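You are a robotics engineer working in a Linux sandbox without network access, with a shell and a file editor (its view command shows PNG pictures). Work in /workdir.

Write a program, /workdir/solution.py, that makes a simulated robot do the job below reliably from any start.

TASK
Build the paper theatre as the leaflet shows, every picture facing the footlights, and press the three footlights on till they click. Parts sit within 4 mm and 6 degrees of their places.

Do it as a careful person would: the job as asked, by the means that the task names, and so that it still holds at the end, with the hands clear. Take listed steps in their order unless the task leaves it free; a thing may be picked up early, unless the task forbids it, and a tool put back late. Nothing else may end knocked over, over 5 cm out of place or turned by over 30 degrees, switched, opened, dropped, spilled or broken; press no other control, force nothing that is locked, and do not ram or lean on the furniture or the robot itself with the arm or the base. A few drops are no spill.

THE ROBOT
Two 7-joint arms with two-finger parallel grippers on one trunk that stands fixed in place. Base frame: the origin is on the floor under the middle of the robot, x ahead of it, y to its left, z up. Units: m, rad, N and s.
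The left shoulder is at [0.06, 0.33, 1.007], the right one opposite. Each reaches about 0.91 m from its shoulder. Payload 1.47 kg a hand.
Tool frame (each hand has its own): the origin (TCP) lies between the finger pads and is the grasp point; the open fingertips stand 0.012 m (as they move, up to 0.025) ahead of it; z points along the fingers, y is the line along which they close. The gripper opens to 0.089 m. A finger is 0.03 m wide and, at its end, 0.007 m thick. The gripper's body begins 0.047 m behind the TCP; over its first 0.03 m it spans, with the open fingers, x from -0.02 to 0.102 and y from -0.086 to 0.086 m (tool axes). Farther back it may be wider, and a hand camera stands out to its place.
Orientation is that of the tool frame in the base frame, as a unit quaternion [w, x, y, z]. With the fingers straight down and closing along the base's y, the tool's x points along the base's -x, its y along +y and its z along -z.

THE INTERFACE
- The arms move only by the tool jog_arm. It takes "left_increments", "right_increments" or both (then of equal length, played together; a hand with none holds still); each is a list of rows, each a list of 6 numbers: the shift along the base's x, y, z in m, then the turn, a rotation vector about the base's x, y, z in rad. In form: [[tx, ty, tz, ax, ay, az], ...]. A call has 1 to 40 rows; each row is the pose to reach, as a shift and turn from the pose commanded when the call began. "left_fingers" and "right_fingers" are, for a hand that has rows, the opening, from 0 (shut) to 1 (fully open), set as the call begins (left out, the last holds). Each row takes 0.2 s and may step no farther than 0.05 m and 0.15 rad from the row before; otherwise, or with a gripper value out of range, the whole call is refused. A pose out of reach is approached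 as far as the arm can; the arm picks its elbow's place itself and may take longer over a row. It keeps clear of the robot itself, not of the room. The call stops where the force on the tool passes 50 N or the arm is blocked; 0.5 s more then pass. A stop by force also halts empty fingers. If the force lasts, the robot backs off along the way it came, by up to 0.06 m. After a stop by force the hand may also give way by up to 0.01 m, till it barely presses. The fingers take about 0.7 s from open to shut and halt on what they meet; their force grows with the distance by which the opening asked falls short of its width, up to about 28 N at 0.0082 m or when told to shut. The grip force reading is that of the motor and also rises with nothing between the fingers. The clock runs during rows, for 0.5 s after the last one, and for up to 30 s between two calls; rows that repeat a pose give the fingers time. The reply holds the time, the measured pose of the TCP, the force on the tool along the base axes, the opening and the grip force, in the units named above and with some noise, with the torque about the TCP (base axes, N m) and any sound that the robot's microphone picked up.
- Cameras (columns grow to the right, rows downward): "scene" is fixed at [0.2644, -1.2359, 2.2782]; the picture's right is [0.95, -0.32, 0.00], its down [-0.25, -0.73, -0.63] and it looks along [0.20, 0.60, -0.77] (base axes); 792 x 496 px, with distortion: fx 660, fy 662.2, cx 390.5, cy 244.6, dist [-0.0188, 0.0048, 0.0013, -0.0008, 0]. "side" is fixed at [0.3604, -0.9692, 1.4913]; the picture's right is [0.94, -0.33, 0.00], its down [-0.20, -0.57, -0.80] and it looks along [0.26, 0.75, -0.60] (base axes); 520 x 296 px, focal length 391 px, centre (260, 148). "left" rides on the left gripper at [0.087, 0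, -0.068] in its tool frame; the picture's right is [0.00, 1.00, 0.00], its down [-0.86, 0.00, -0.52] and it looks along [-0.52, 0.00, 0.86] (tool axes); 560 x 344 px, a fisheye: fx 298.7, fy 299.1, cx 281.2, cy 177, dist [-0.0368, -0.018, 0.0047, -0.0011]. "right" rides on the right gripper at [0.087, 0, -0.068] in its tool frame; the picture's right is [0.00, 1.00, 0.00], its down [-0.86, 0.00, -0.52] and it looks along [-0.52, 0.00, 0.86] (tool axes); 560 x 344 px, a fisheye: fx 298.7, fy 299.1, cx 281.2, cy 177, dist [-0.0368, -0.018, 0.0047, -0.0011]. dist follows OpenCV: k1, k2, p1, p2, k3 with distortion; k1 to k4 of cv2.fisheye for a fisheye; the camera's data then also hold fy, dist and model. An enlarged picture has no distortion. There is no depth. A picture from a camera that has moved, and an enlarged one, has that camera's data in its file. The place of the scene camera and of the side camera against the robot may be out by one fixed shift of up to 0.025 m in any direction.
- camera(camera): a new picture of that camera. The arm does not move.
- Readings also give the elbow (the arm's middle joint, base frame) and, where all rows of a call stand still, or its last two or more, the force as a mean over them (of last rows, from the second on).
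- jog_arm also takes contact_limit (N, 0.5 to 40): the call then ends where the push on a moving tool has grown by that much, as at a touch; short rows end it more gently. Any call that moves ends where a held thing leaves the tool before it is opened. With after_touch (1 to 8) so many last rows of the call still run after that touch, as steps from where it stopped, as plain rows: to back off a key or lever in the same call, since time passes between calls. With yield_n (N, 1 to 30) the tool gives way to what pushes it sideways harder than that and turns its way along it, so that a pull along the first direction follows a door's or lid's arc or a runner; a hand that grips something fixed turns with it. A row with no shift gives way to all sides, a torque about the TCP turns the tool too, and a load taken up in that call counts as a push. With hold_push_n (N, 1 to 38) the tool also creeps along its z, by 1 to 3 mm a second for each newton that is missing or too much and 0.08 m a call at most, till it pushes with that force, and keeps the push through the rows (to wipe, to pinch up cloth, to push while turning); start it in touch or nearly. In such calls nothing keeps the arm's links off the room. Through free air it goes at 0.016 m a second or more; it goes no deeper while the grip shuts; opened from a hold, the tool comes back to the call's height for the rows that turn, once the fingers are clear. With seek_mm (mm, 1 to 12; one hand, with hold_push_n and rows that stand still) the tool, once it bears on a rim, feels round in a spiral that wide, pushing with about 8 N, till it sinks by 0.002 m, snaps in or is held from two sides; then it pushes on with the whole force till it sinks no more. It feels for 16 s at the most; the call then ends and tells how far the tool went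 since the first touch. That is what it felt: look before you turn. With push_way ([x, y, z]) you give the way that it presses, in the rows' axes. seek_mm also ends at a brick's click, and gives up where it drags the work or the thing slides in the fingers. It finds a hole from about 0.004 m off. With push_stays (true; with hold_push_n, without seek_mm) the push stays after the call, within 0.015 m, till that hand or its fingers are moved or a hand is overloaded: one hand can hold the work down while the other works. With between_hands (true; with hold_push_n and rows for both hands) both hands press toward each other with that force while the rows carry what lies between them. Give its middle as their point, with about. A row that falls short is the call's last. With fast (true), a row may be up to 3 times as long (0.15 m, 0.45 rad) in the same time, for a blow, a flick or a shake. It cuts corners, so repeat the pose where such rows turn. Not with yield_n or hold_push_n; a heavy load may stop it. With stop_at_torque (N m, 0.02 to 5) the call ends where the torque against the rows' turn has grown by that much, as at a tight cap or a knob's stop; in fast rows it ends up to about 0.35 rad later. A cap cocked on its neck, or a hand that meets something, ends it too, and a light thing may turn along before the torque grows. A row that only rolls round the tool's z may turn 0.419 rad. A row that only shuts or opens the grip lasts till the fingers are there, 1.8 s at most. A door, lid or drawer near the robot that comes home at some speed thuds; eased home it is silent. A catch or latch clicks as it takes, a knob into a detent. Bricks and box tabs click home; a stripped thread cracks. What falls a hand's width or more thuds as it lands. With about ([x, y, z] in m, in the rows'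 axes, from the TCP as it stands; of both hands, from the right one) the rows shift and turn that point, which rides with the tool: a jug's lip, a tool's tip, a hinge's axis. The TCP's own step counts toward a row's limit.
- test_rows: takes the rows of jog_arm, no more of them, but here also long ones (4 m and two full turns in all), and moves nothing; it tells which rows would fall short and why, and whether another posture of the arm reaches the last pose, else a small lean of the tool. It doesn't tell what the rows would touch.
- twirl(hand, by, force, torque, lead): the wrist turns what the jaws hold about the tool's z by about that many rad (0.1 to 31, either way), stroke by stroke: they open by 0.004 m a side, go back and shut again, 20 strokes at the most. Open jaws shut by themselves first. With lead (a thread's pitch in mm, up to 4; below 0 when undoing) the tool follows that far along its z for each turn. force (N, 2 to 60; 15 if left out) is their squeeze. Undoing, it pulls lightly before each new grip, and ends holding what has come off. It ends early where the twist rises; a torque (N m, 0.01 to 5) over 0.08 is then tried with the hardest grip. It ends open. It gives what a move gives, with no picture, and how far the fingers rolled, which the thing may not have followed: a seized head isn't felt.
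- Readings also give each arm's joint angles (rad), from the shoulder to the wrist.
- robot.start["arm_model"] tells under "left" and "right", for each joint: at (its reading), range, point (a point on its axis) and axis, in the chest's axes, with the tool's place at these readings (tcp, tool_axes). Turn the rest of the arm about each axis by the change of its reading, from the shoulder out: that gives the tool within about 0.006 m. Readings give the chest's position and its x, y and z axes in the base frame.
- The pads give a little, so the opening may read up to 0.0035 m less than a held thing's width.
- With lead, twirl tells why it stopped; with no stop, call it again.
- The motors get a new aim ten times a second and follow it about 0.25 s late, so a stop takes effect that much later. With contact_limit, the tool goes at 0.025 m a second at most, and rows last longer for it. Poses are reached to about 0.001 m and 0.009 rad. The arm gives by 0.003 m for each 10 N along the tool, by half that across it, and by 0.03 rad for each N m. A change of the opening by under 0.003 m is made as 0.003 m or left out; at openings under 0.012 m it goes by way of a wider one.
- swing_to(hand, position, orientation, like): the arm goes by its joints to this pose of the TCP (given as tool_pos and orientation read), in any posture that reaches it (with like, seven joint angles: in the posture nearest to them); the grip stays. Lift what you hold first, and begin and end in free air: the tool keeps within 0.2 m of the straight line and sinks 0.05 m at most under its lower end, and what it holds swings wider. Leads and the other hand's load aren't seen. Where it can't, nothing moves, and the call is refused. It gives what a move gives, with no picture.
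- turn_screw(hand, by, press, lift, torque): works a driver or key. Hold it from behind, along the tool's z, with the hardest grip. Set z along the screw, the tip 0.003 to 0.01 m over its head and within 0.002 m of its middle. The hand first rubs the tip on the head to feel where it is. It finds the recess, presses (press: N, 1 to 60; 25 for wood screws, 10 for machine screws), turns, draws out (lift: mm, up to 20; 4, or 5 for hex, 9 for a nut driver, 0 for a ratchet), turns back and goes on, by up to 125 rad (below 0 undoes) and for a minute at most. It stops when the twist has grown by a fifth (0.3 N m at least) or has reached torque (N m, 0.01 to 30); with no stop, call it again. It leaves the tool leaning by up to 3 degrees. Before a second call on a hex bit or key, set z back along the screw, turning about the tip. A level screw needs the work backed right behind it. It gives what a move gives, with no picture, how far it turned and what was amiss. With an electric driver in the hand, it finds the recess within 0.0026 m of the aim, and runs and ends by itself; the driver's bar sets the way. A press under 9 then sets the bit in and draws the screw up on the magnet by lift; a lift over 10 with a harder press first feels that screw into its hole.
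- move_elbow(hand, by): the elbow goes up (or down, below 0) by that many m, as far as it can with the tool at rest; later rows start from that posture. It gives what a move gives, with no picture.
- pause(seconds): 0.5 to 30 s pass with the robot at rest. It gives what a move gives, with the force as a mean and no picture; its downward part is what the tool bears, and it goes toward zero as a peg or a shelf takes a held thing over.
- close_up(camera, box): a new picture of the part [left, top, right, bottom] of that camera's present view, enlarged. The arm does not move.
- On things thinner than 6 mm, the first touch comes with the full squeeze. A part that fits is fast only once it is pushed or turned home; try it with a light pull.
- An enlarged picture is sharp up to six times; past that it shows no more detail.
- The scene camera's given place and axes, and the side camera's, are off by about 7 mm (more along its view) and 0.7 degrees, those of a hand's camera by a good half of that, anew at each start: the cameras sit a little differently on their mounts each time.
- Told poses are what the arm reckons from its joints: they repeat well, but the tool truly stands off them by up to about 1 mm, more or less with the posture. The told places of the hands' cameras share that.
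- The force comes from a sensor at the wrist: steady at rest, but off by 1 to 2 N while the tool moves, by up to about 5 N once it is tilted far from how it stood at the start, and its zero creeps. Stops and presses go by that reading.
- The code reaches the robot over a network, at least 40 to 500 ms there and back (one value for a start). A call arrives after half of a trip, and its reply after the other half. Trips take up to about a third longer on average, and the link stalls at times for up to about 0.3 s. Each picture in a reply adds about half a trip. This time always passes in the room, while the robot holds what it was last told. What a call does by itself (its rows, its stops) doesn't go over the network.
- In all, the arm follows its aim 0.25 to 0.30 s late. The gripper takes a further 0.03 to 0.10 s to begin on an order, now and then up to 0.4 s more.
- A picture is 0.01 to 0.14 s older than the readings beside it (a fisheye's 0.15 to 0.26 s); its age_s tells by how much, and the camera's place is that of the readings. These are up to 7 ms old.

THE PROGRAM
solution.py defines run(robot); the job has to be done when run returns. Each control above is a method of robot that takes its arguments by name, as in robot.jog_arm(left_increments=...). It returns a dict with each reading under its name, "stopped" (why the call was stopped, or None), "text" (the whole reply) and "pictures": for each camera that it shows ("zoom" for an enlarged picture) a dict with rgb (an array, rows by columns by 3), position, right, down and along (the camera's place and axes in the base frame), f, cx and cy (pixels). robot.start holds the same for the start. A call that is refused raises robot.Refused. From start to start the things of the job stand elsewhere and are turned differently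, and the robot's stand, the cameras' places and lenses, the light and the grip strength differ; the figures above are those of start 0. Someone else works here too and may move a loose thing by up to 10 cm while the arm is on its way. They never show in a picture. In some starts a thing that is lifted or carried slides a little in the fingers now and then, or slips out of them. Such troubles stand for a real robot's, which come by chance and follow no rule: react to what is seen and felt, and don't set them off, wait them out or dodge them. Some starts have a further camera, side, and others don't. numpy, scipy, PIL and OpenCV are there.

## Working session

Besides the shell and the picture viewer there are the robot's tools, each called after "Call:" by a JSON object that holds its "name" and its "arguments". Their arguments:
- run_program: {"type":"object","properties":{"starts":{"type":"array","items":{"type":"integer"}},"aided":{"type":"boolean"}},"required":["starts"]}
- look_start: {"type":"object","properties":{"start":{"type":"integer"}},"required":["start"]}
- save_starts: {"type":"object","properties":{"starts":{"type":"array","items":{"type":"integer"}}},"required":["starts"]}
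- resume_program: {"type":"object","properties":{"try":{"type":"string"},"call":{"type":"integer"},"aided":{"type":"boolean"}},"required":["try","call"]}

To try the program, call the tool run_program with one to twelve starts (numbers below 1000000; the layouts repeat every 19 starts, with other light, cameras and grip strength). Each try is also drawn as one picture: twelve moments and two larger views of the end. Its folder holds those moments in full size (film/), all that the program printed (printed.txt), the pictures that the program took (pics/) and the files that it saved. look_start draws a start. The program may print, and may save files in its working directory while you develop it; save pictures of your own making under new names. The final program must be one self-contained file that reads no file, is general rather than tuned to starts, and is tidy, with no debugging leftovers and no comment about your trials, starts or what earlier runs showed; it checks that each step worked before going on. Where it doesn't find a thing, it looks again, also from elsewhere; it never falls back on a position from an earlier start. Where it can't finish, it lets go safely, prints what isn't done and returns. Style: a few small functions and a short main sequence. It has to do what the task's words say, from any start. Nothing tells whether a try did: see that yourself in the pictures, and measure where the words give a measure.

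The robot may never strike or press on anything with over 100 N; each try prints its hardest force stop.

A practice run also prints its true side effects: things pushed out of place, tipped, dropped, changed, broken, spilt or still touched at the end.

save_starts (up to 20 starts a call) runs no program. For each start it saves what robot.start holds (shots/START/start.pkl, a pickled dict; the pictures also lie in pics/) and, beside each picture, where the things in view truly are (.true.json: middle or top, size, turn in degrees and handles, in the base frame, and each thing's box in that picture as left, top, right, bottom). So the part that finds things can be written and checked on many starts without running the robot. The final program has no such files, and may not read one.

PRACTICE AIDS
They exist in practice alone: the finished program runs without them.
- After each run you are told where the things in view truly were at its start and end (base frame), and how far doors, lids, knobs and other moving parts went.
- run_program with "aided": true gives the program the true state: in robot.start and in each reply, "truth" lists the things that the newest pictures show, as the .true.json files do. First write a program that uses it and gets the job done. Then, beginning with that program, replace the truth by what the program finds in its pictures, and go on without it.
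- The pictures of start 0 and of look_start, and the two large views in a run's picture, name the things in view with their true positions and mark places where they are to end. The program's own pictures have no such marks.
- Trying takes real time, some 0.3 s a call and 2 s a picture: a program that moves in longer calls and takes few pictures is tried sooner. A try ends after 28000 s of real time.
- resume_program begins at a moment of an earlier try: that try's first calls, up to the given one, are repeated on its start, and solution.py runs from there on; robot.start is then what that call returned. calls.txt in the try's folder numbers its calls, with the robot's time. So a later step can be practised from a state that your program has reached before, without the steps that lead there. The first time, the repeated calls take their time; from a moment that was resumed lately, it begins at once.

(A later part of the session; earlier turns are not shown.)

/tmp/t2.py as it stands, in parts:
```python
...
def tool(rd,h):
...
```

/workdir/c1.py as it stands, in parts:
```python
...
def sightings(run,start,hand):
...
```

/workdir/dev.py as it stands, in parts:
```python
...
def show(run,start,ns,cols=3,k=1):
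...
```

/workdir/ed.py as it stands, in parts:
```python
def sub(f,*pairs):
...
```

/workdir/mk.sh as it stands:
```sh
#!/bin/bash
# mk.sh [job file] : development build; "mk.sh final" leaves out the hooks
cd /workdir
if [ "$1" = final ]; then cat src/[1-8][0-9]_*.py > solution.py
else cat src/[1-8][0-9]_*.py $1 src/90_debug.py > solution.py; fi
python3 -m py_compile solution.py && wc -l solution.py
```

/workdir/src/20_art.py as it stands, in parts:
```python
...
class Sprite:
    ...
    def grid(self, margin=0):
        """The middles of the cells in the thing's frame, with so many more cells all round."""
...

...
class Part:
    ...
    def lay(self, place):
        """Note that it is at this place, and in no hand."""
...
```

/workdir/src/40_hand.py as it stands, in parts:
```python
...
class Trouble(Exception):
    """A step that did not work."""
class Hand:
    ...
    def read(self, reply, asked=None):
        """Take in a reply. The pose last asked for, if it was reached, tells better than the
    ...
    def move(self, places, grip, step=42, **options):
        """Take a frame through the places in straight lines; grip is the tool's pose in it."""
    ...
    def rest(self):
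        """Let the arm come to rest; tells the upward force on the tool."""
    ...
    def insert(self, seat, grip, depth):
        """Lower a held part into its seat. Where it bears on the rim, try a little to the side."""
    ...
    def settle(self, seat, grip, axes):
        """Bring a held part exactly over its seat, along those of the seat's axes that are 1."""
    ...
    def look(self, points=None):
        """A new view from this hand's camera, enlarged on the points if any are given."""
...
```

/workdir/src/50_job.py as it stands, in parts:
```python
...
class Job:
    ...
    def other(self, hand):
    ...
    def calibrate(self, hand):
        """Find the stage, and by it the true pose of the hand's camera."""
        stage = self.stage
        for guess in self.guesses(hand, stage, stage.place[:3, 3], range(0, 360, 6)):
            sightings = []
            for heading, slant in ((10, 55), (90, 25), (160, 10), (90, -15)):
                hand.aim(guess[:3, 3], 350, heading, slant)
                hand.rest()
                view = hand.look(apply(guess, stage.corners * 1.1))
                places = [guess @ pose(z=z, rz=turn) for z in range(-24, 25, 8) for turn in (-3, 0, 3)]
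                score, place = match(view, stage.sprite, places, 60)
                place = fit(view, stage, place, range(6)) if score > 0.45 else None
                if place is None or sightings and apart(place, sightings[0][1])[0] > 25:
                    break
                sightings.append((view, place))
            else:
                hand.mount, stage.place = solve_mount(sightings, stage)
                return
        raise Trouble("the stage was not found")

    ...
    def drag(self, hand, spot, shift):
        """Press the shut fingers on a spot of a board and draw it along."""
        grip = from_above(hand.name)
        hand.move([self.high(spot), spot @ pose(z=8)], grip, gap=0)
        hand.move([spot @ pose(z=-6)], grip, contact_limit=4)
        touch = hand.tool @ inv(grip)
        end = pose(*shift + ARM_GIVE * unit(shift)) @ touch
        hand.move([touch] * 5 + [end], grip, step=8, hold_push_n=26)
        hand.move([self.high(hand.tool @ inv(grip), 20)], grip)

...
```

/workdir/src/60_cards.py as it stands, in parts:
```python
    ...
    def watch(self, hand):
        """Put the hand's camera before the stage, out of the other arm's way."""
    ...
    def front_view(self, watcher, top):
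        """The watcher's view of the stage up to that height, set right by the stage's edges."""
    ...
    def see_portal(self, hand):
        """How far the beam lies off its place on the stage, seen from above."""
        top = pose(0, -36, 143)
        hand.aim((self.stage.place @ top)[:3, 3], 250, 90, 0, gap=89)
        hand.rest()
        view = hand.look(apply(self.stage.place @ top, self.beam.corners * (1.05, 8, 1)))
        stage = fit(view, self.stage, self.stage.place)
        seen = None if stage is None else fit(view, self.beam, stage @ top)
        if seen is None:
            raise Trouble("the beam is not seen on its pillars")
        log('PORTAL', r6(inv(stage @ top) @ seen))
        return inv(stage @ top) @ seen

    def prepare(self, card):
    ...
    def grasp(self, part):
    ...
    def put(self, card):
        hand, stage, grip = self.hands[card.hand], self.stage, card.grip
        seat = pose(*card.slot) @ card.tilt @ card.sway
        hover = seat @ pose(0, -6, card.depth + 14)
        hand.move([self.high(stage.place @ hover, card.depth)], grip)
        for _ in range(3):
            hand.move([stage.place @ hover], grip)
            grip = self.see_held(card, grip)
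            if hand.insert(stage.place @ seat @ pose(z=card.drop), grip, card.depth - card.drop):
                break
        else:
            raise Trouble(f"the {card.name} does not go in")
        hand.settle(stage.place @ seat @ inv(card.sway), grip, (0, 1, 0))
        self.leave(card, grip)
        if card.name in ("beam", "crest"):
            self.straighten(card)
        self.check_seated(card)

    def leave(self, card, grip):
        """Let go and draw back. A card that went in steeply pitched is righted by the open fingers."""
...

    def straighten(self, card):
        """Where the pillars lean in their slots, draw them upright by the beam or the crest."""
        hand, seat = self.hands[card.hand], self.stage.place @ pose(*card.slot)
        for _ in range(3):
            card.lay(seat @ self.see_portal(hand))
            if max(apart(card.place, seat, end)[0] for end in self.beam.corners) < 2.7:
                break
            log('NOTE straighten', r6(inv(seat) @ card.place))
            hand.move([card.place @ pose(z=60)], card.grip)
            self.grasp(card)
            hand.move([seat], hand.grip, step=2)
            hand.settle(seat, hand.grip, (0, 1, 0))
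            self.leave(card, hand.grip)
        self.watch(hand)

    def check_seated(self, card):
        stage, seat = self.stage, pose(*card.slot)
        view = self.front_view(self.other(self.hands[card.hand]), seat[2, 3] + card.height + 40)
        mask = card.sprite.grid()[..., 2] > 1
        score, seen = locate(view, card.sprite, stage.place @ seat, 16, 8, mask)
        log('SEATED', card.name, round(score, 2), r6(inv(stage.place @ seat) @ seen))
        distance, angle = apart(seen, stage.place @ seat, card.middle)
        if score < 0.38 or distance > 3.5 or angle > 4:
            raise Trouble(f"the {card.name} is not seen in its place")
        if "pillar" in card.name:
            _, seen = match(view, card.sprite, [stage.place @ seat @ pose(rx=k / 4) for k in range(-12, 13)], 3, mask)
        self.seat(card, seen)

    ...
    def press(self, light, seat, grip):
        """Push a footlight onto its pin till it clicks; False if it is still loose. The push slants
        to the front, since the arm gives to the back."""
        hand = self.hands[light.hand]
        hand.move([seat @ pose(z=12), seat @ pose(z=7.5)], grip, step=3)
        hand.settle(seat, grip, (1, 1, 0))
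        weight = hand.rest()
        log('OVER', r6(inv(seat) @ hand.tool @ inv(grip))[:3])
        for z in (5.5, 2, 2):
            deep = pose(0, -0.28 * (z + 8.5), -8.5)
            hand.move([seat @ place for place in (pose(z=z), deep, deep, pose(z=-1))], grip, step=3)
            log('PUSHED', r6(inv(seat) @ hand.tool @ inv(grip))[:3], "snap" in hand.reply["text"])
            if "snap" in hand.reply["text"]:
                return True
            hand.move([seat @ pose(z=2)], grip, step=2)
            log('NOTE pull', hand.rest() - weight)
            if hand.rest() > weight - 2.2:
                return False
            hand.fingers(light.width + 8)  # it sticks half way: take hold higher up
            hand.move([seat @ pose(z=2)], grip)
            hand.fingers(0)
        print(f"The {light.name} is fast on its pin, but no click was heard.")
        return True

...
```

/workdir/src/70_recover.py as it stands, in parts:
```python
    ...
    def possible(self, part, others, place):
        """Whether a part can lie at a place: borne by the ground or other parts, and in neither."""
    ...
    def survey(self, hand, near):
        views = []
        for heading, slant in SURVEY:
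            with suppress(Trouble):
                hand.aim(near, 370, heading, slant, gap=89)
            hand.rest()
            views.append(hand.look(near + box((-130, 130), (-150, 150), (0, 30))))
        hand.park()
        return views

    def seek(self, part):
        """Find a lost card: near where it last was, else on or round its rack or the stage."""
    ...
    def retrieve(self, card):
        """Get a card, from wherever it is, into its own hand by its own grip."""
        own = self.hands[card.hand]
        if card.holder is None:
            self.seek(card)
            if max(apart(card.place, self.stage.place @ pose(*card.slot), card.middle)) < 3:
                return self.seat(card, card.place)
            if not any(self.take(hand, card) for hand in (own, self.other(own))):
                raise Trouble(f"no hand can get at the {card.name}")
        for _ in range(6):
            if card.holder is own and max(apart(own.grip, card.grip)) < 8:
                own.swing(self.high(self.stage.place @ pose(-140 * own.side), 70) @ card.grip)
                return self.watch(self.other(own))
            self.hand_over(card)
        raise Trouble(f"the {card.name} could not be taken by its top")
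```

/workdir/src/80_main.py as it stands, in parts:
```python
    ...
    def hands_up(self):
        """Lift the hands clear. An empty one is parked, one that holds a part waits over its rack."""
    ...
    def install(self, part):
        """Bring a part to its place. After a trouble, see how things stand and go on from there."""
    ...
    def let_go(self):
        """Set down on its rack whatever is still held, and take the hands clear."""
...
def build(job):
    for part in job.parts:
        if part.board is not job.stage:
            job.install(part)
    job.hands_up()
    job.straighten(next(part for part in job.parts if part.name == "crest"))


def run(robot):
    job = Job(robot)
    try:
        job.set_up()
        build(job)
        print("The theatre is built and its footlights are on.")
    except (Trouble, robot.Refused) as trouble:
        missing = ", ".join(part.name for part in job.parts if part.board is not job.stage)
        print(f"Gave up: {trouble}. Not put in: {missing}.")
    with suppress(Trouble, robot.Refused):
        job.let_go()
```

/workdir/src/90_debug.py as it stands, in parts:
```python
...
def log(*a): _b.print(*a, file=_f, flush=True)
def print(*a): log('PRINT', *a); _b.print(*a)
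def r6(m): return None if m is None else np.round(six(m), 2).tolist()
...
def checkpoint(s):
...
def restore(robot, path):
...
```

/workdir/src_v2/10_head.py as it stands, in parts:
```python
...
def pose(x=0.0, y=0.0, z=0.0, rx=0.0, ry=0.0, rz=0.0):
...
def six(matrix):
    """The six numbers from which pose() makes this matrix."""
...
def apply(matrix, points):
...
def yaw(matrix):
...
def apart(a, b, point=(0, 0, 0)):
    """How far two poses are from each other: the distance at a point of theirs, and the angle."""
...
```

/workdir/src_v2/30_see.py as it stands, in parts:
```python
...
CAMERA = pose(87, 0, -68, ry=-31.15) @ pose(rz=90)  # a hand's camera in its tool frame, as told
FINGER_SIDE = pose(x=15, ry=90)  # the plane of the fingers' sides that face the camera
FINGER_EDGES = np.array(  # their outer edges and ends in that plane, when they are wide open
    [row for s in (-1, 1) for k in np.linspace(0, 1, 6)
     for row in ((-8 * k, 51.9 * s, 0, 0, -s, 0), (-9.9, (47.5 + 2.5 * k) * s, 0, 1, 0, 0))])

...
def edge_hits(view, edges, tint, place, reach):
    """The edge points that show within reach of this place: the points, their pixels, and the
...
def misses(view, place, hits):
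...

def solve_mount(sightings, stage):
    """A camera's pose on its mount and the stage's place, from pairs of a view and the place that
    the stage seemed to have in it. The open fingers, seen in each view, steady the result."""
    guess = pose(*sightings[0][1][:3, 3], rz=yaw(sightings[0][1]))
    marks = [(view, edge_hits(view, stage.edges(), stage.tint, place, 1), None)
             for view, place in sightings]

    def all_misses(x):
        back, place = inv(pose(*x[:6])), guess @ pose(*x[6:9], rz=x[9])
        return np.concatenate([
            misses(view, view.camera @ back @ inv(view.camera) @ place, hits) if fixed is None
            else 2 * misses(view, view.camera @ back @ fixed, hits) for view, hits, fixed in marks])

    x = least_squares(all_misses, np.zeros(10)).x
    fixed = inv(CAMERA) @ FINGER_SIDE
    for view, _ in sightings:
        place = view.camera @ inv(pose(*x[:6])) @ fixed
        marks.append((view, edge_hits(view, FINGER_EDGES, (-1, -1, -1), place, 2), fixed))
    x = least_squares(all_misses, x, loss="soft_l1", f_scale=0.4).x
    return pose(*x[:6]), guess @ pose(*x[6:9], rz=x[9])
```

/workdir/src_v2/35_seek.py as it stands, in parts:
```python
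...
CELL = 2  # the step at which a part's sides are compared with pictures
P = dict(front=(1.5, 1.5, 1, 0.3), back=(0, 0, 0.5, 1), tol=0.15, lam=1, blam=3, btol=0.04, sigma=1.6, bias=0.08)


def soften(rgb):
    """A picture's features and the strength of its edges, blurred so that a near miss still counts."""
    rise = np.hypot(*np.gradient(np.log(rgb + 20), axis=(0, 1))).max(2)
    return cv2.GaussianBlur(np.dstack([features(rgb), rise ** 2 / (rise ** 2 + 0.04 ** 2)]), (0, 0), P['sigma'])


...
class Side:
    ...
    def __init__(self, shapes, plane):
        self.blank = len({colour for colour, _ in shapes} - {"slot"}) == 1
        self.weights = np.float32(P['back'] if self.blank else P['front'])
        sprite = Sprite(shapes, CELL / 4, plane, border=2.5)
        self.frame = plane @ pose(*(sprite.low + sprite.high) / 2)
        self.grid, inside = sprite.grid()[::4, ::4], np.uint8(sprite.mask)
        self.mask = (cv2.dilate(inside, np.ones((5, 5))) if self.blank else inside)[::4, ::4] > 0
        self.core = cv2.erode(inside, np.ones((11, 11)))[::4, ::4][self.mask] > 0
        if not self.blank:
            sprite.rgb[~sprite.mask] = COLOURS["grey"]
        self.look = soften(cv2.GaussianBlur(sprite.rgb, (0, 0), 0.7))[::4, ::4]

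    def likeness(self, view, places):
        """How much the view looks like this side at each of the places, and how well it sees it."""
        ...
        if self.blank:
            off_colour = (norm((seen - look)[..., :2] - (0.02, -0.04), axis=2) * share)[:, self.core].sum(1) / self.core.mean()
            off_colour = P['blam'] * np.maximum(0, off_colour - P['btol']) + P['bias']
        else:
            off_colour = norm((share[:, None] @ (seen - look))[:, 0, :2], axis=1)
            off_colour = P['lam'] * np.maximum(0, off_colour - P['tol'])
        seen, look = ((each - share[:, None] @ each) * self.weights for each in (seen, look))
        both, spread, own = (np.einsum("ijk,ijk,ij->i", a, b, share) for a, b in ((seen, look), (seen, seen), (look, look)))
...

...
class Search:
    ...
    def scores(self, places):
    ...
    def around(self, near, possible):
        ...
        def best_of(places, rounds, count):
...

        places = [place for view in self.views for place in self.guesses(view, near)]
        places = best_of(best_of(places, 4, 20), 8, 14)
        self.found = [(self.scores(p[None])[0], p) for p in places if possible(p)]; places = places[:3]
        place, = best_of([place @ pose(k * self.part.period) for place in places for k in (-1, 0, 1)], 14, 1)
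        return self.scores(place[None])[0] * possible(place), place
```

```bash
cd /workdir; cat ed.py; rm -rf src_v3; cp -r src src_v3; python3 - <<'E'
from ed import *
import re
sub('30','(-9.9, (47.5','(-10.9, (47.5')
f='src/30_see.py'; s=open(f).read(); i=s.index('def solve_mount')
s=s[:i]+'''def solve_mount(sightings):
    """A camera's pose on its mount and the stage's place, from pairs of a view and the place that
    the stage seemed to have in it. The open fingers, seen in each view, steady the result."""
    guess = pose(*sightings[0][1][:3, 3], rz=yaw(sightings[0][1]))
    spread, fingers = (0.4, 0.4, 0.4, 0.1, 0.1, 0.03), []

    def finger_place(view, x):
        return view.camera @ inv(CAMERA @ pose(*x[:6])) @ FINGER_SIDE

    def all_misses(x):
        mount, place = pose(*x[:6]), guess @ pose(*x[6:9], rz=x[9])
        return np.concatenate(
            [six(inv(place) @ view.camera @ mount @ inv(view.camera) @ seen) / spread for view, seen in sightings]
            + [0.75 * misses(view, finger_place(view, x), hits) for view, hits in fingers])

    x = least_squares(all_misses, np.zeros(10)).x
    for reach in (3, 1.5):
        fingers = [(view, edge_hits(view, FINGER_EDGES, (-1, -1, -1), finger_place(view, x), reach))
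                   for view, _ in sightings]
        x = least_squares(all_misses, x, loss="soft_l1").x
    return pose(*x[:6]), guess @ pose(*x[6:9], rz=x[9])


'''
open(f,'w').write(s)
sub('50','''                view = hand.look(apply(guess, stage.corners * 1.1))
''','''                fingers = apply(hand.tool @ FINGER_SIDE, FINGER_EDGES[:, :3] * 1.1)
                view = hand.look(np.vstack([apply(guess, stage.corners * 1.1), fingers]))
''','solve_mount(sightings, stage)\n',"solve_mount(sightings)\n                log('MOUNT', hand.name, r6(hand.mount), r6(stage.place))\n",
'''        hand.move([touch] * 5 + [end], grip, step=8, hold_push_n=26)
''','''        with suppress(Trouble):
            hand.move([touch] * 5 + [end], grip, step=8, hold_push_n=26)
''')
sub('60','''        log('PORTAL', r6(inv(stage @ top) @ seen))
''','''        log('PORTAL', r6(inv(stage @ top) @ seen))
        self.stage.place = stage
''')
f='src/60_cards.py'; s=open(f).read(); i=s.index('    def straighten'); j=s.index('        mask = card.sprite.grid()[..., 2] > 1\n')
s=s[:i]+'''    def straighten(self, card):
        """Where the pillars lean in their slots, draw them upright by the beam or the crest, a
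        little farther each time that they sink back. Tells whether they stand upright."""
        hand = self.hands[card.hand]
        for farther in (0, 0.15, 0.3, 0.15):
            sway = self.see_portal(hand)
            seat = self.stage.place @ pose(*card.slot)
            card.lay(seat @ sway)
            if max(apart(card.place, seat, end)[0] for end in self.beam.corners) < 2.7:
                return True
            log('NOTE straighten', r6(sway))
            aim = seat @ pose(y=-farther * sway[1, 3])
            hand.move([card.place @ pose(z=60)], card.grip)
            self.grasp(card)
            hand.move([aim], hand.grip, step=2)
            hand.settle(aim, hand.grip, (0, 1, 0))
            self.leave(card, hand.grip)
        return False

    def check_seated(self, card, watcher):
        stage, seat = self.stage, pose(*card.slot)
        view = self.front_view(watcher, seat[2, 3] + card.height + 40)
'''+s[j:]
open(f,'w').write(s)
sub('60','        self.check_seated(card)\n','        self.check_seated(card, self.other(hand))\n',
"            log('NOTE pull', hand.rest() - weight)\n","            log('NOTE pull')\n")
sub('70','''        own = self.hands[card.hand]
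        if card.holder is None:
            self.seek(card)
            if max(apart(card.place, self.stage.place @ pose(*card.slot), card.middle)) < 3:
''','''        own, seat = self.hands[card.hand], self.stage.place @ pose(*card.slot)
        if card.holder is None:
            if apart(card.place, seat)[0] < 20:
                self.watch(own)
                with suppress(Trouble):
                    return self.check_seated(card, own)
            self.seek(card)
            if max(apart(card.place, seat, card.middle)) < 3:
''')
sub('35',"P = dict(front=(1.5, 1.5, 1, 0.3), back=(0, 0, 0.5, 1), tol=0.15, lam=1, blam=3, btol=0.04, sigma=1.6, bias=0.08)\n","",
"P['sigma']","1.6","P['back'] if self.blank else P['front']","(0, 0, 0.5, 1) if self.blank else (1.5, 1.5, 1, 0.3)",
'''            off_colour = (norm((seen - look)[..., :2] - (0.02, -0.04), axis=2) * share)[:, self.core].sum(1) / self.core.mean()
            off_colour = P['blam'] * np.maximum(0, off_colour - P['btol']) + P['bias']
''','''            stains = norm((seen - look)[..., :2] - (0.02, -0.04), axis=2) * share
            off_colour = 0.08 + 3 * np.maximum(0, stains[:, self.core].sum(1) / self.core.mean() - 0.04)
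''','''            off_colour = norm((share[:, None] @ (seen - look))[:, 0, :2], axis=1)
            off_colour = P['lam'] * np.maximum(0, off_colour - P['tol'])
''','''            off_colour = np.maximum(0, norm((share[:, None] @ (seen - look))[:, 0, :2], axis=1) - 0.15)
''','''        places = best_of(best_of(places, 4, 20), 8, 14)
        self.found = [(self.scores(p[None])[0], p) for p in places if possible(p)]; places = places[:3]
''','''        places = best_of(best_of(places, 4, 20), 8, 3)
''')
sub('80','''    job.straighten(next(part for part in job.parts if part.name == "crest"))
''','''    if not job.straighten(next(part for part in job.parts if part.name == "crest")):
        raise Trouble("the pillars lean")
''','Not put in: {missing}.','Not put in: {missing or \'none\'}.')
E
./mk.sh; python3 - <<'E'
import sys; sys.path.insert(0,'/workdir')
from c1 import *
for hand in('right','left'):
    m,p=solve_mount(sightings(46,40,hand)); print(r6(m),r6(p))
E
ls runs/046_start44/ck*; grep -n '=====' runs/046_start44/log.txt | tail -4; grep -c . runs/calls.txt; ls runs/046_start44 | grep -v '^[vc]'
```

```text
def sub(f,*pairs):
    import glob
    f=glob.glob('/workdir/src/%s*'%f)[0]; s=open(f).read()
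    for a,b in zip(pairs[::2],pairs[1::2]):
        assert a in s,a
        s=s.replace(a,b)
    open(f,'w').write(s)
def between(f,a,b,new):
    import glob
    f=glob.glob('/workdir/src/%s*'%f)[0]; s=open(f).read(); i=s.index(a); j=s.index(b,i) if b else len(s)
    open(f,'w').write(s[:i]+new+s[j:])
1621 solution.py
[0.38, 0.97, 3.52, 0.21, 0.13, 0.13] [643.19, -195.73, 770.18, 0.0, 0.0, -13.12]
[-2.16, -1.42, 3.68, 0.16, 0.1, 0.27] [643.05, -193.82, 770.06, 0.0, 0.0, -13.05]
runs/046_start44/ck117.pkl
runs/046_start44/ck142.pkl
runs/046_start44/ck162.pkl
runs/046_start44/ck182.pkl
runs/046_start44/ck202.pkl
runs/046_start44/ck223.pkl
runs/046_start44/ck243.pkl
runs/046_start44/ck267.pkl
runs/046_start44/ck296.pkl
runs/046_start44/ck323.pkl
runs/046_start44/ck343.pkl
runs/046_start44/ck363.pkl
runs/046_start44/ck383.pkl
runs/046_start44/ck403.pkl
runs/046_start44/ck427.pkl
runs/046_start44/ck450.pkl
runs/046_start44/ck472.pkl
runs/046_start44/ck489.pkl
runs/046_start44/ck97.pkl
618:===== crest 427
652:===== left footlight 450
683:===== middle footlight 472
711:===== right footlight 489
film
film.png
log.txt
pics
printed.txt
solution.pygrep: runs/calls.txt: No such file or directory
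```

```bash
cd /workdir; cat > e.py <<'E'
FROM=6
_putl=Job.put_light
def run(robot):
    job=restore(robot,'046_start44/ck450')
    todo={'left footlight':(135,-68,13),'middle footlight':(80,-68,13),'right footlight':(116,-68,13)}
    def put(job,light):
        if light.name not in todo: return _putl(job,light)
        at=todo.pop(light.name); hand=job.hands['right']; st=job.stage.place
        u,v,_=(inv(st)@hand.tool@inv(hand.grip))[:3,3]
        hand.move([st@pose(u,v,13),st@pose(u,-68,13),st@pose(*at)],hand.grip,step=20); hand.fingers(30)
        log('NOTE drop',_calls[0],at,round(u),round(v)); checkpoint(job)
        raise Trouble('dropped')
    Job.put_light=put
    for l in job.parts[16:]:
        try: job.install(l)
        except Trouble as t: print('GAVE UP',t)
    job.hands_up(); job.straighten(job.parts[15]); job.let_go()
TRIES=3
E
./mk.sh e.py
```

```text
1639 solution.py
```

Call:
{"name": "resume_program", "arguments": {"try": "046_start44", "call": 450}}

```text
start 44: the program ran to its end; ended at 1229 s after 164 calls; force stops 0; side effects: none; picture: runs/049_start44/film.png
truly, at the start (base frame, m): theatre stage middle [0.68, 0.003, 0.758], turned 164.0 degrees; night sky backdrop middle [0.772, 0.28, 0.814], turned -89.0 degrees; pine cut-out middle [0.713, 0.354, 0.81], turned -89.0 degrees; pine cut-out middle [0.771, -0.363, 0.81], turned -94.0 degrees; cottage cut-out middle [0.657, -0.205, 0.782], turned -94.0 degrees; left oak cut-out middle [0.778, -0.296, 0.809], turned -94.0 degrees; right oak cut-out middle [0.713, 0.206, 0.809], turned -89.0 degrees; deer cut-out middle [0.649, 0.279, 0.785], turned -89.0 degrees; fern cut-out middle [0.648, 0.353, 0.77], turned -89.0 degrees; fern cut-out middle [0.647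, -0.344, 0.77], turned -94.0 degrees; fox cut-out middle [0.65, 0.203, 0.774], turned -89.0 degrees; toadstool cut-out middle [0.652, -0.275, 0.769], turned -94.0 degrees; hare cut-out middle [0.593, 0.352, 0.773], turned -89.0 degrees; left curtain pillar middle [0.712, 0.276, 0.819], turned -89.0 degrees; right curtain pillar middle [0.784, -0.211, 0.819], turned -94.0 degrees; star crest middle [0.594, 0.247, 0.768], turned -89.0 degrees
truly, at the end (base frame, m): theatre stage middle [0.604, -0.005, 0.758], turned -90.0 degrees; night sky backdrop middle [0.672, -0.005, 0.825], turned -90.0 degrees; pine cut-out middle [0.646, 0.055, 0.821], turned -90.0 degrees; pine cut-out middle [0.646, -0.065, 0.821], turned -90.0 degrees; cottage cut-out middle [0.646, 0.0, 0.793], turned -90.0 degrees; left oak cut-out middle [0.62, 0.064, 0.82], turned -90.0 degrees; right oak cut-out middle [0.62, -0.075, 0.82], turned -90.0 degrees; deer cut-out middle [0.62, -0.031, 0.796], turned -90.0 degrees; fern cut-out middle [0.594, 0.055, 0.781], turned -90.0 degrees; fern cut-out middle [0.594, -0.065, 0.781], turned -90.0 degrees; fox cut-out middle [0.594, 0.008, 0.785], turned -90.0 degrees; toadstool cut-out middle [0.568, 0.033, 0.78], turned -90.0 degrees; hare cut-out middle [0.568, -0.035, 0.784], turned -90.0 degrees; left curtain pillar middle [0.573, 0.082, 0.83], turned -90.0 degrees; right curtain pillar middle [0.571, -0.091, 0.83], turned -90.0 degrees; star crest middle [0.591, -0.003, 0.923], turned -90.0 degrees
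Trouble with the left footlight: dropped
Trouble with the left footlight: the hand did not get down to the left footlight
Trouble with the left footlight: the hand did not get down to the left footlight
GAVE UP the left footlight could not be put in
Trouble with the middle footlight: dropped
Trouble with the middle footlight: the fingers missed the middle footlight
Trouble with the middle footlight: the fingers missed the middle footlight
GAVE UP the middle footlight could not be put in
Trouble with the right footlight: dropped
Trouble with the right footlight: the fingers missed the right footlight
Trouble with the right footlight: the hand did not get down to the right footlight
GAVE UP the right footlight could not be put in
<run_path>.Trouble: the beam is not seen on its pillars
```

```bash
cd /workdir; cut -c1-170 runs/049_start44/log.txt | sed 's/ q \[.*//; s/ e \[[^]]*\]//' | grep -v -e 'view ' -e ' swing' | head -90
```

```text
===== left footlight 450
  #451 t870.9 r hands_up/pick_light n9 at [428.3, -94.7, 1101.4] F [-0.3, 0.0, -0.6] gap 0.0 19.4
  #452 t873.4 l hands_up/pick_light n9 at [608.9, 184.2, 1100.7] F [0.0, -0.5, 0.7] gap 7.9 0.0
  #455 t885.0 r pick_light n33 at [566.0, -213.5, 991.3] F [0.1, 0.1, -0.7] gap 0.0 19.9
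  #456 t886.7 r pick_light n5 at [565.5, -213.6, 834.2] F [0.0, 0.1, -0.6] gap 60.5 0.1
   match v1 see_brass/pick_light 0.90 [574.57, -213.16, 759.78, -0.0, -0.0, -96.87] off [-1.65, -0.75, 0.0, 0.0, 0.0, 0.0]
LIGHT 0.9 [-1.65, -0.75, 0.0]
  #458 t888.6 r fingers/grasp/pick_light n2 at [565.6, -213.4, 834.4] F [0.2, 0.0, -0.5] gap 34.1 0.0
  #459 t889.7 r grasp/pick_light n2 at [565.1, -212.2, 817.8] F [-0.2, 0.6, -0.6] gap 34.3 0.1
  #460 t891.7 r grasp/pick_light n2 at [564.3, -211.9, 789.9] F [0.2, 0.5, -0.1] gap 34.3 0.0
GRIP left footlight [-0.25, -0.62, 0.45, -0.08, 0.49, -0.17]
  #461 t893.2 r fingers/shut/grasp/pick_light n2 at [564.2, -211.9, 789.9] F [-0.1, 0.4, -0.4] gap 14.7 24.7
  #462 t897.3 r put n17 at [513.7, -127.2, 813.4] F [0.1, -0.1, -0.9] gap 14.7 23.8
  #463 t898.5 r fingers/put n2 at [513.7, -127.3, 813.4] F [0.1, 0.0, -0.4] gap 29.9 0.0
NOTE drop 463 (135, -68, 13) 217 -13
PRINT Trouble with the left footlight: dropped
  #464 t902.6 r hands_up/take_stock n17 at [514.4, -127.1, 1101.8] F [0.1, 0.5, -0.5] gap 29.9 0.0
  #467 t909.5 r aim/guesses/find/take_stock n9 at [543.5, -226.2, 1053.1] F [0.1, 0.2, -0.8] gap 88.9 0.1
   match v2 guesses/find/take_stock 0.89 [652.93, -279.7, 759.78, -0.0, -0.0, -96.0] off [-0.31, -2.98, 0.0, 0.0, 0.0, -6.0]
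  #469 t914.5 r aim/find/take_stock n17 at [652.8, -318.3, 1005.9] F [0.3, 0.0, 0.1] gap 88.9 0.0
   match v3 find/take_stock 0.85 [659.21, -277.34, 759.78, -0.0, -0.0, -96.0] off [-3.0, 6.0, 0.0, 0.0, 0.0, -0.0]
   fit v3 pale rack from [659.21, -277.34, 759.78, -0.0, -0.0, -96.0] moved [2.07, -2.58, 0.0, 0.0, 0.0, -0.91]
  #471 t919.1 r aim/take_stock n17 at [493.3, 31.1, 994.7] F [0.2, 0.4, -0.6] gap 88.9 0.0
   fit v4 stage from [599.28, 2.95, 770.26, -0.0, -0.0, -93.14] moved [-1.05, 0.34, 0.0, 0.0, 0.0, 0.29]
  #476 t931.9 r pick_light n33 at [514.9, -127.4, 990.7] F [0.0, 0.3, -0.4] gap 88.9 0.1
  #477 t933.5 r pick_light n5 at [514.4, -126.9, 857.7] F [0.1, 0.4, -0.5] gap 60.1 0.2
   match v5 see_brass/pick_light 0.22 [522.88, -116.01, 783.28, 0.05, -0.23, -93.01] off [-10.8, -2.55, 0.0, -0.0, 0.0, 0.0]
LIGHT 0.22 [-10.8, -2.55, 0.0]
  #479 t935.6 r light_places/pick_light n5 at [514.4, -126.6, 1001.9] F [0.3, 0.4, -0.9] gap 60.1 0.1
  #480 t943.0 r aim/light_places/pick_light n33 at [521.2, -125.6, 1032.8] F [0.1, 0.2, -0.9] gap 88.9 0.2
  #482 t951.1 r light_places/pick_light n35 at [511.4, -125.2, 990.9] F [0.4, 0.5, -0.7] gap 88.9 0.1
  #483 t953.6 r pick_light n9 at [511.1, -124.7, 814.6] F [0.1, 0.5, -0.3] gap 60.1 0.2
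   match v7 see_brass/pick_light 0.84 [524.16, -128.38, 739.96, 0.0, 0.0, -90.0] off [3.45, 3.3, 0.0, 0.0, 0.0, 0.0]
LIGHT 0.84 [3.45, 3.3, 0.0]
  #485 t955.2 r fingers/grasp/pick_light n2 at [511.1, -124.8, 814.5] F [0.1, 0.5, -0.4] gap 34.1 0.2
  #486 t956.3 r grasp/pick_light n2 at [513.9, -128.2, 797.9] F [0.3, 0.6, -0.6] gap 34.1 0.0
  #487 t957.5 r grasp/pick_light n2 at [514.0, -128.7, 796.6] F [-0.8, -0.6, 1.2] gap 34.1 0.0
GRIP left footlight [0.39, -0.49, 26.95, -0.2, -0.15, 0.05]
PRINT Trouble with the left footlight: the hand did not get down to the left footlight
  #488 t961.6 r hands_up/take_stock n17 at [513.8, -128.5, 1102.0] F [0.4, 0.6, -0.6] gap 34.1 0.0
  #491 t968.5 r aim/guesses/find/take_stock n9 at [543.5, -226.3, 1053.6] F [0.0, 0.3, -0.1] gap 88.9 0.1
   match v8 guesses/find/take_stock 0.90 [653.44, -278.82, 759.78, -0.0, -0.0, -96.0] off [-0.31, -2.98, 0.0, 0.0, 0.0, -6.0]
  #493 t973.5 r aim/find/take_stock n17 at [652.8, -318.0, 1007.2] F [0.5, 0.2, -0.2] gap 88.9 0.0
   match v9 find/take_stock 0.85 [656.43, -279.14, 759.78, -0.0, -0.0, -96.0] off [0.0, 3.0, 0.0, 0.0, 0.0, -0.0]
   fit v9 pale rack from [656.43, -279.14, 759.78, -0.0, -0.0, -96.0] moved [-0.09, -0.27, 0.0, 0.0, 0.0, -0.99]
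  #495 t978.1 r aim/take_stock n17 at [493.9, 32.5, 995.2] F [-0.2, 0.6, -0.3] gap 88.9 0.0
   fit v10 stage from [599.68, 3.97, 770.26, -0.0, -0.0, -92.85] moved [0.13, 0.12, 0.0, 0.0, 0.0, -0.02]
  #500 t989.4 r pick_light n33 at [514.6, -127.8, 991.5] F [0.3, 0.3, -0.9] gap 88.9 0.1
  #501 t991.8 r pick_light n9 at [514.3, -128.1, 814.5] F [0.3, 0.4, -0.6] gap 59.6 0.2
   match v11 see_brass/pick_light 0.84 [523.5, -128.38, 739.96, -0.0, -0.0, -90.08] off [0.3, -0.6, 0.0, 0.0, 0.0, -0.0]
LIGHT 0.84 [0.3, -0.6, 0.0]
  #503 t993.5 r fingers/grasp/pick_light n2 at [514.0, -127.8, 814.6] F [0.3, 0.6, -0.5] gap 33.7 0.1
  #504 t994.5 r grasp/pick_light n2 at [514.2, -128.0, 797.3] F [0.2, 0.8, -0.4] gap 33.7 0.0
  #505 t995.7 r grasp/pick_light n2 at [513.9, -128.0, 796.5] F [-0.1, 0.3, 0.6] gap 33.7 0.1
GRIP left footlight [-0.45, 0.14, 26.88, -0.05, 0.15, 0.03]
PRINT Trouble with the left footlight: the hand did not get down to the left footlight
PRINT GAVE UP the left footlight could not be put in
===== middle footlight 505
  #506 t997.5 r pick_light n5 at [558.9, -267.3, 834.3] F [0.2, 1.0, -1.0] gap 59.6 0.1
   match v12 see_brass/pick_light 0.92 [567.83, -267.73, 759.78, -0.0, -0.0, -96.99] off [-0.45, -1.05, 0.0, 0.0, 0.0, -0.0]
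LIGHT 0.92 [-0.45, -1.05, 0.0]
  #508 t999.5 r fingers/grasp/pick_light n2 at [558.9, -267.5, 834.3] F [0.0, 0.5, -0.4] gap 33.7 0.0
  #509 t1000.6 r grasp/pick_light n2 at [558.1, -266.3, 817.4] F [0.6, 0.5, -0.5] gap 33.7 0.0
  #510 t1002.7 r grasp/pick_light n2 at [558.1, -265.9, 789.7] F [0.4, 0.5, -0.3] gap 33.7 0.0
GRIP middle footlight [-0.69, -0.22, 0.23, -0.22, 0.17, -0.19]
  #511 t1004.1 r fingers/shut/grasp/pick_light n2 at [558.1, -265.9, 789.7] F [0.5, 0.6, -0.4] gap 14.7 23.9
  #512 t1009.9 r put n25 at [518.7, -71.8, 813.3] F [0.4, 0.4, -0.8] gap 14.7 24.0
  #513 t1011.1 r fingers/put n2 at [518.6, -72.0, 813.2] F [0.2, 0.6, -0.6] gap 29.9 0.1
NOTE drop 513 (80, -68, 13) 273 -18
PRINT Trouble with the middle footlight: dropped
  #514 t1015.2 r hands_up/take_stock n17 at [518.8, -72.6, 1101.4] F [0.2, 0.4, -0.2] gap 29.9 0.1
  #517 t1022.2 r aim/guesses/find/take_stock n9 at [544.0, -225.8, 1054.2] F [0.2, 0.2, -0.3] gap 88.9 0.0
   match v13 guesses/find/take_stock 0.89 [653.18, -278.71, 759.78, -0.0, -0.0, -96.0] off [-0.31, -2.98, 0.0, 0.0, 0.0, -6.0]
  #519 t1027.1 r aim/find/take_stock n17 at [653.6, -318.4, 1007.2] F [0.3, 0.5, -0.4] gap 88.9 0.1
   match v14 find/take_stock 0.86 [656.16, -279.02, 759.78, -0.0, -0.0, -96.0] off [0.0, 3.0, 0.0, 0.0, 0.0, -0.0]
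   fit v14 pale rack from [656.16, -279.02, 759.78, -0.0, -0.0, -96.0] moved [0.23, -0.14, 0.0, 0.0, 0.0, -0.96]
  #521 t1031.6 r aim/take_stock n17 at [494.2, 32.4, 995.2] F [0.5, 0.2, -0.2] gap 88.9 0.1
   fit v15 stage from [599.79, 3.83, 770.26, -0.0, -0.0, -92.87] moved [-0.04, 0.15, 0.0, 0.0, 0.0, 0.01]
  #526 t1043.5 r pick_light n33 at [518.9, -72.6, 990.0] F [0.3, 0.5, -0.7] gap 88.9 0.1
  #527 t1045.3 r pick_light n5 at [517.9, -72.2, 858.4] F [0.3, 0.9, -0.4] gap 60.1 0.0
   match v16 see_brass/pick_light 0.77 [526.49, -72.2, 783.3, 0.01, -0.25, -92.7] off [-1.2, -1.8, 0.0, 0.0, 0.0, 0.0]
LIGHT 0.77 [-1.2, -1.8, 0.0]
  #529 t1046.9 r fingers/grasp/pick_light n2 at [518.1, -73.2, 858.0] F [0.1, 0.8, -0.4] gap 34.1 0.0
  #530 t1048.0 r grasp/pick_light n2 at [516.4, -72.1, 841.4] F [0.2, 0.8, -0.1] gap 34.1 0.0
  #531 t1050.0 r grasp/pick_light n2 at [516.4, -71.6, 813.1] F [0.4, 0.5, -0.5] gap 34.1 0.1
GRIP middle footlight [-0.08, -0.22, 0.18, 0.04, 0.03, 0.08]
  #532 t1051.5 r fingers/shut/grasp/pick_light n2 at [516.8, -71.6, 812.3] F [0.1, 0.3, -0.2] gap 0.0 20.1
  #533 t1053.0 r fingers/shut/grasp/pick_light n2 at [516.8, -71.7, 812.3] F [0.1, 0.0, 0.1] gap 34.1 0.1
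PRINT Trouble with the middle footlight: the fingers missed the middle footlight
  #534 t1057.1 r hands_up/take_stock n17 at [516.7, -71.5, 1101.7] F [0.3, 0.8, -0.5] gap 34.1 0.1
```

View /workdir/runs/049_start44/film.png

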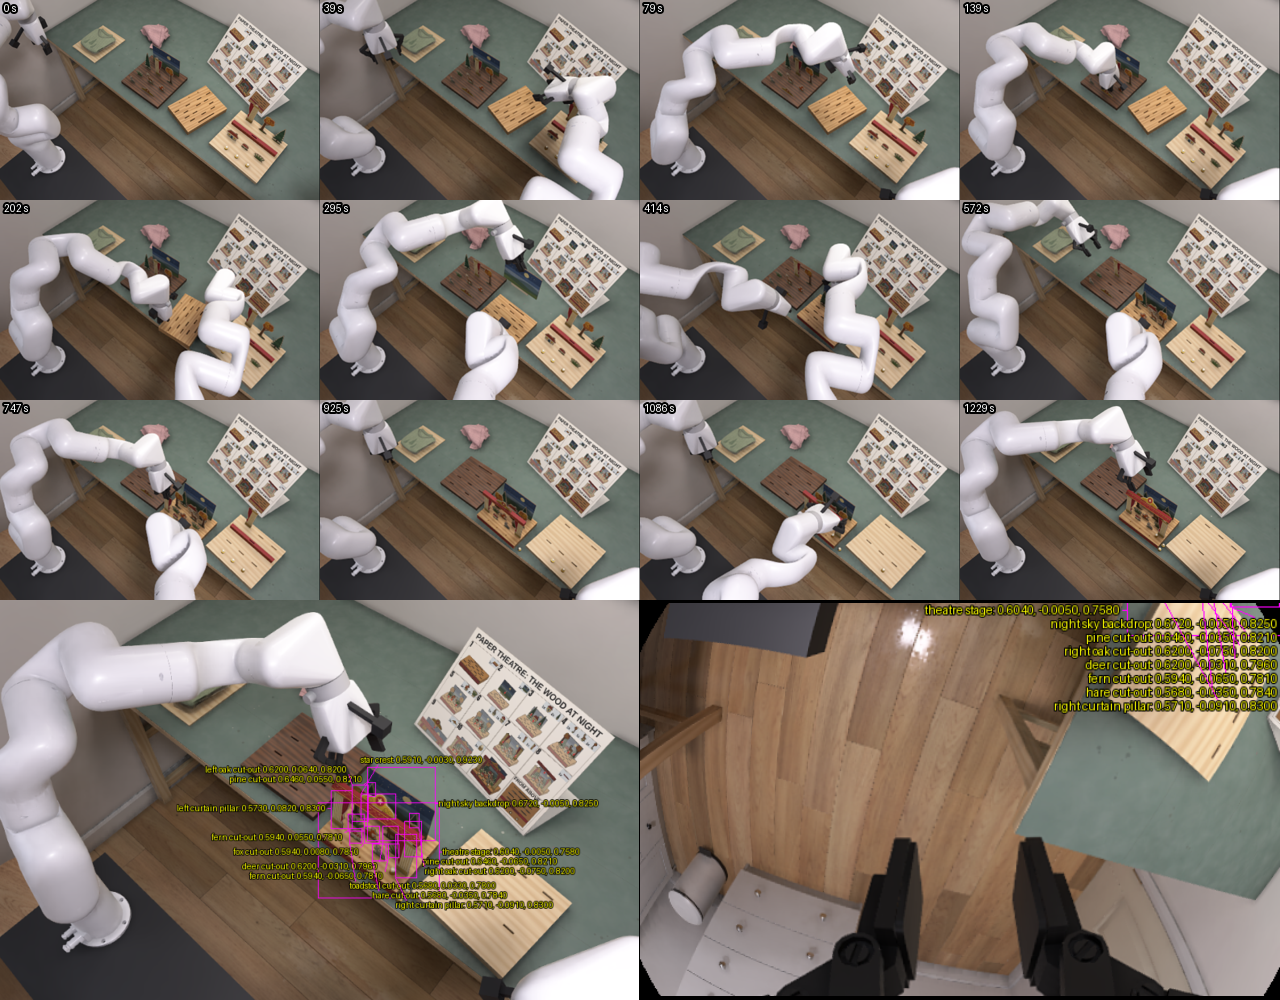

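```bash
cd /workdir; cut -c1-170 runs/049_start44/log.txt | sed 's/ q \[.*//; s/ e \[[^]]*\]//' | grep -v -e 'view ' -e 'pale rack' -e 'find/take_stock' | sed -n '100,190p'; python3 - <<'E'
from dev import *
import re
L=open('runs/049_start44/log.txt').read()
ids=[int(x) for x in re.findall(r'view (\d+) r (?:see_brass|light_pl)',L)]; print(ids)
show(49,44,ids,4,0.5)
E
```

```text
  #546 t1085.5 r pick_light n33 at [516.3, -71.0, 990.6] F [-0.2, 0.6, -0.5] gap 88.9 0.0
  #547 t1087.2 r pick_light n5 at [516.5, -71.1, 857.4] F [0.0, 0.3, -0.3] gap 59.6 0.0
   match v20 see_brass/pick_light 0.69 [542.98, -70.59, 783.34, 0.01, -0.25, -92.71] off [-2.4, 16.2, 0.0, -0.0, -0.0, -0.0]
LIGHT 0.69 [-2.4, 16.2, 0.0]
  #549 t1088.8 r fingers/grasp/pick_light n2 at [516.5, -71.0, 857.6] F [0.1, 0.3, -0.4] gap 33.7 0.1
  #550 t1089.9 r grasp/pick_light n2 at [532.8, -70.1, 841.1] F [-0.2, 0.7, -0.3] gap 33.7 0.0
  #551 t1091.9 r grasp/pick_light n2 at [532.2, -69.9, 813.4] F [-2.1, 0.8, 1.2] gap 33.7 0.0
GRIP middle footlight [-0.15, -0.84, 0.47, 0.2, 0.13, -0.11]
  #552 t1093.4 r fingers/shut/grasp/pick_light n2 at [532.8, -70.0, 813.0] F [-0.9, 0.2, -0.3] gap 0.0 18.4
  #553 t1094.9 r fingers/shut/grasp/pick_light n2 at [532.6, -69.9, 813.1] F [-1.0, 0.9, -0.1] gap 34.1 0.0
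PRINT Trouble with the middle footlight: the fingers missed the middle footlight
PRINT GAVE UP the middle footlight could not be put in
===== right footlight 553
  #554 t1097.3 r pick_light n9 at [552.5, -322.2, 834.0] F [-0.2, 0.6, -0.5] gap 60.1 0.1
   match v21 see_brass/pick_light 0.94 [560.71, -322.42, 759.78, -0.0, -0.0, -96.97] off [-0.6, -1.5, 0.0, 0.0, 0.0, 0.0]
LIGHT 0.94 [-0.6, -1.5, 0.0]
  #556 t1099.0 r fingers/grasp/pick_light n2 at [552.7, -321.8, 834.2] F [0.3, 0.5, -0.6] gap 34.1 0.1
  #557 t1100.0 r grasp/pick_light n2 at [551.5, -320.8, 818.1] F [0.3, 0.3, -0.7] gap 34.1 0.0
  #558 t1102.1 r grasp/pick_light n2 at [551.3, -321.4, 788.9] F [0.4, 0.4, -0.7] gap 34.1 0.0
GRIP right footlight [0.14, 0.19, -0.57, -0.21, 0.07, -0.26]
  #559 t1103.5 r fingers/shut/grasp/pick_light n2 at [551.3, -321.3, 788.9] F [-0.1, 0.4, -0.4] gap 14.7 23.5
  #560 t1109.2 r put n25 at [516.0, -108.0, 812.7] F [0.4, 0.4, -0.9] gap 14.7 24.2
  #561 t1110.5 r fingers/put n2 at [516.0, -108.1, 812.6] F [0.4, 0.5, -0.8] gap 29.9 0.0
NOTE drop 561 (116, -68, 13) 328 -23
PRINT Trouble with the right footlight: dropped
  #562 t1114.6 r hands_up/take_stock n17 at [516.2, -108.5, 1101.5] F [0.1, 0.4, -0.7] gap 29.9 0.2
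  #563 swing r try_swing/swing/park/hands_up/take_stock
  #564 swing l try_swing/swing/park/hands_up/take_stock
  #569 t1131.0 r aim/take_stock n17 at [493.8, 32.4, 994.9] F [0.1, 0.0, -0.5] gap 88.9 0.1
   fit v24 stage from [599.51, 3.82, 770.26, -0.0, -0.0, -92.84] moved [7.87, 2.95, 0.0, 0.0, 0.0, 2.22]
  #571 swing r try_swing/swing/park/take_stock
  #572 swing r try_swing/swing/park/hands_up/pick_light
  #573 swing l try_swing/swing/park/hands_up/pick_light
  #574 t1142.1 r pick_light n33 at [515.3, -108.6, 990.7] F [0.6, 0.5, -0.9] gap 88.9 0.0
  #575 t1143.8 r pick_light n5 at [515.3, -108.5, 857.5] F [0.2, 0.5, -0.6] gap 60.1 0.1
   match v25 see_brass/pick_light 0.74 [524.6, -108.21, 783.5, 0.08, -0.17, -92.89] off [0.0, -0.6, 0.0, -0.0, -0.0, 0.0]
LIGHT 0.74 [0.0, -0.6, 0.0]
  #577 t1145.7 r fingers/grasp/pick_light n2 at [515.1, -108.1, 857.8] F [0.1, 0.5, -0.8] gap 34.1 0.1
  #578 t1146.7 r grasp/pick_light n2 at [514.6, -107.1, 841.7] F [-0.2, 0.3, -0.7] gap 34.1 0.0
  #579 t1148.8 r grasp/pick_light n2 at [515.0, -108.1, 813.0] F [0.1, 0.9, -0.7] gap 34.1 0.1
GRIP right footlight [0.31, 0.17, -0.16, -0.16, 0.13, 0.12]
  #580 t1150.2 r fingers/shut/grasp/pick_light n2 at [514.9, -108.0, 812.7] F [0.4, 0.7, -0.8] gap 0.0 19.4
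  #581 t1151.7 r fingers/shut/grasp/pick_light n2 at [514.8, -108.0, 812.7] F [0.2, 0.4, -0.7] gap 34.1 0.0
PRINT Trouble with the right footlight: the fingers missed the right footlight
  #582 t1155.8 r hands_up/take_stock n17 at [514.8, -108.4, 1101.6] F [0.2, 0.7, -0.8] gap 34.1 0.0
  #583 swing r try_swing/swing/park/hands_up/take_stock
  #584 swing l try_swing/swing/park/hands_up/take_stock
  #589 t1172.2 r aim/take_stock n17 at [496.3, 24.5, 995.0] F [0.1, 0.1, -0.6] gap 88.9 0.1
   fit v28 stage from [602.07, -4.18, 770.26, -0.0, -0.0, -90.62] moved [0.26, -0.17, 0.0, 0.0, 0.0, -0.01]
  #591 swing r try_swing/swing/park/take_stock
  #592 swing r try_swing/swing/park/hands_up/pick_light
  #593 swing l try_swing/swing/park/hands_up/pick_light
  #594 t1183.4 r pick_light n33 at [514.7, -108.1, 990.9] F [0.0, 0.8, -1.0] gap 88.9 0.1
  #595 t1185.1 r pick_light n5 at [514.3, -107.6, 857.3] F [-0.1, 0.7, -0.7] gap 60.1 0.1
   match v29 see_brass/pick_light 0.35 [532.72, -119.3, 783.53, 0.08, -0.17, -92.9] off [10.5, 8.55, 0.0, 0.0, 0.0, 0.0]
LIGHT 0.35 [10.5, 8.55, 0.0]
  #597 t1187.9 r light_places/pick_light n5 at [515.1, -108.4, 1000.9] F [0.7, 0.6, -0.8] gap 60.1 0.1
  #598 t1196.0 r aim/light_places/pick_light n33 at [521.2, -107.0, 1032.8] F [0.4, 0.5, -1.2] gap 88.9 0.1
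  #600 t1204.1 r light_places/pick_light n35 at [515.0, -118.3, 991.2] F [0.1, 0.4, -1.0] gap 88.9 0.0
  #601 t1205.8 r pick_light n5 at [514.7, -118.2, 844.4] F [0.3, 0.8, -1.0] gap 60.1 0.1
   match v31 see_brass/pick_light 0.33 [533.86, -122.43, 770.26, 0.0, 0.0, -90.0] off [4.05, 9.15, 0.0, 0.0, 0.0, 0.0]
LIGHT 0.33 [4.05, 9.15, 0.0]
  #603 t1208.4 r light_places/pick_light n8 at [534.9, -82.8, 990.4] F [0.3, 0.1, -0.5] gap 60.1 0.0
  #604 t1210.1 r pick_light n5 at [535.3, -82.0, 845.4] F [0.4, 0.9, -0.4] gap 60.1 0.0
   match v32 see_brass/pick_light 0.92 [550.86, -82.83, 770.26, 0.0, 0.0, -90.0] off [0.45, 6.15, 0.0, 0.0, 0.0, 0.0]
LIGHT 0.92 [0.45, 6.15, 0.0]
  #606 t1212.0 r fingers/grasp/pick_light n2 at [535.1, -82.6, 845.0] F [0.2, 0.5, -0.9] gap 34.1 0.1
  #607 t1213.0 r grasp/pick_light n2 at [539.7, -82.0, 829.0] F [-3.2, 0.3, 1.6] gap 34.1 0.9
  #608 t1214.8 r grasp/pick_light n2 at [540.0, -82.7, 810.5] F [-1.7, 1.0, -1.3] gap 34.1 0.0
GRIP right footlight [-0.25, -1.12, 10.58, -0.05, 0.16, 0.2]
PRINT Trouble with the right footlight: the hand did not get down to the right footlight
PRINT GAVE UP the right footlight could not be put in
  #609 t1218.9 r hands_up n17 at [541.3, -83.3, 1101.5] F [0.3, 0.7, -0.5] gap 34.1 0.0
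  #610 swing r try_swing/swing/park/hands_up
  #611 swing l try_swing/swing/park/hands_up
  #612 t1227.5 l aim/see_portal/straighten n17 at [565.8, 35.4, 1059.7] F [-0.1, -0.3, 0.7] gap 88.4 0.1
   fit v33 stage from [601.9, -4.44, 770.26, -0.0, -0.0, -90.64] moved [0.98, 2.18, 0.0, 0.0, 0.0, 0.69]
   fit v33 beam from [568.07, -5.48, 913.26, 0.0, 0.0, -89.94] moved None
Traceback (most recent call last):
  File "solution.py", line 1637, in run
    try: _run(_Spy(robot))
         ~~~~^^^^^^^^^^^^^
  File "solution.py", line 1558, in run
    job.hands_up(); job.straighten(job.parts[15]); job.let_go()
                    ~~~~~~~~~~~~~~^^^^^^^^^^^^^^^
  File "solution.py", line 1164, in straighten
    sway = self.see_portal(hand)
  File "solution.py", line 1068, in see_portal
    raise Trouble("the beam is not seen on its pillars")
<run_path>.Trouble: the beam is not seen on its pillars

[1, 5, 6, 7, 11, 12, 16, 20, 21, 25, 29, 30, 31, 32]
```

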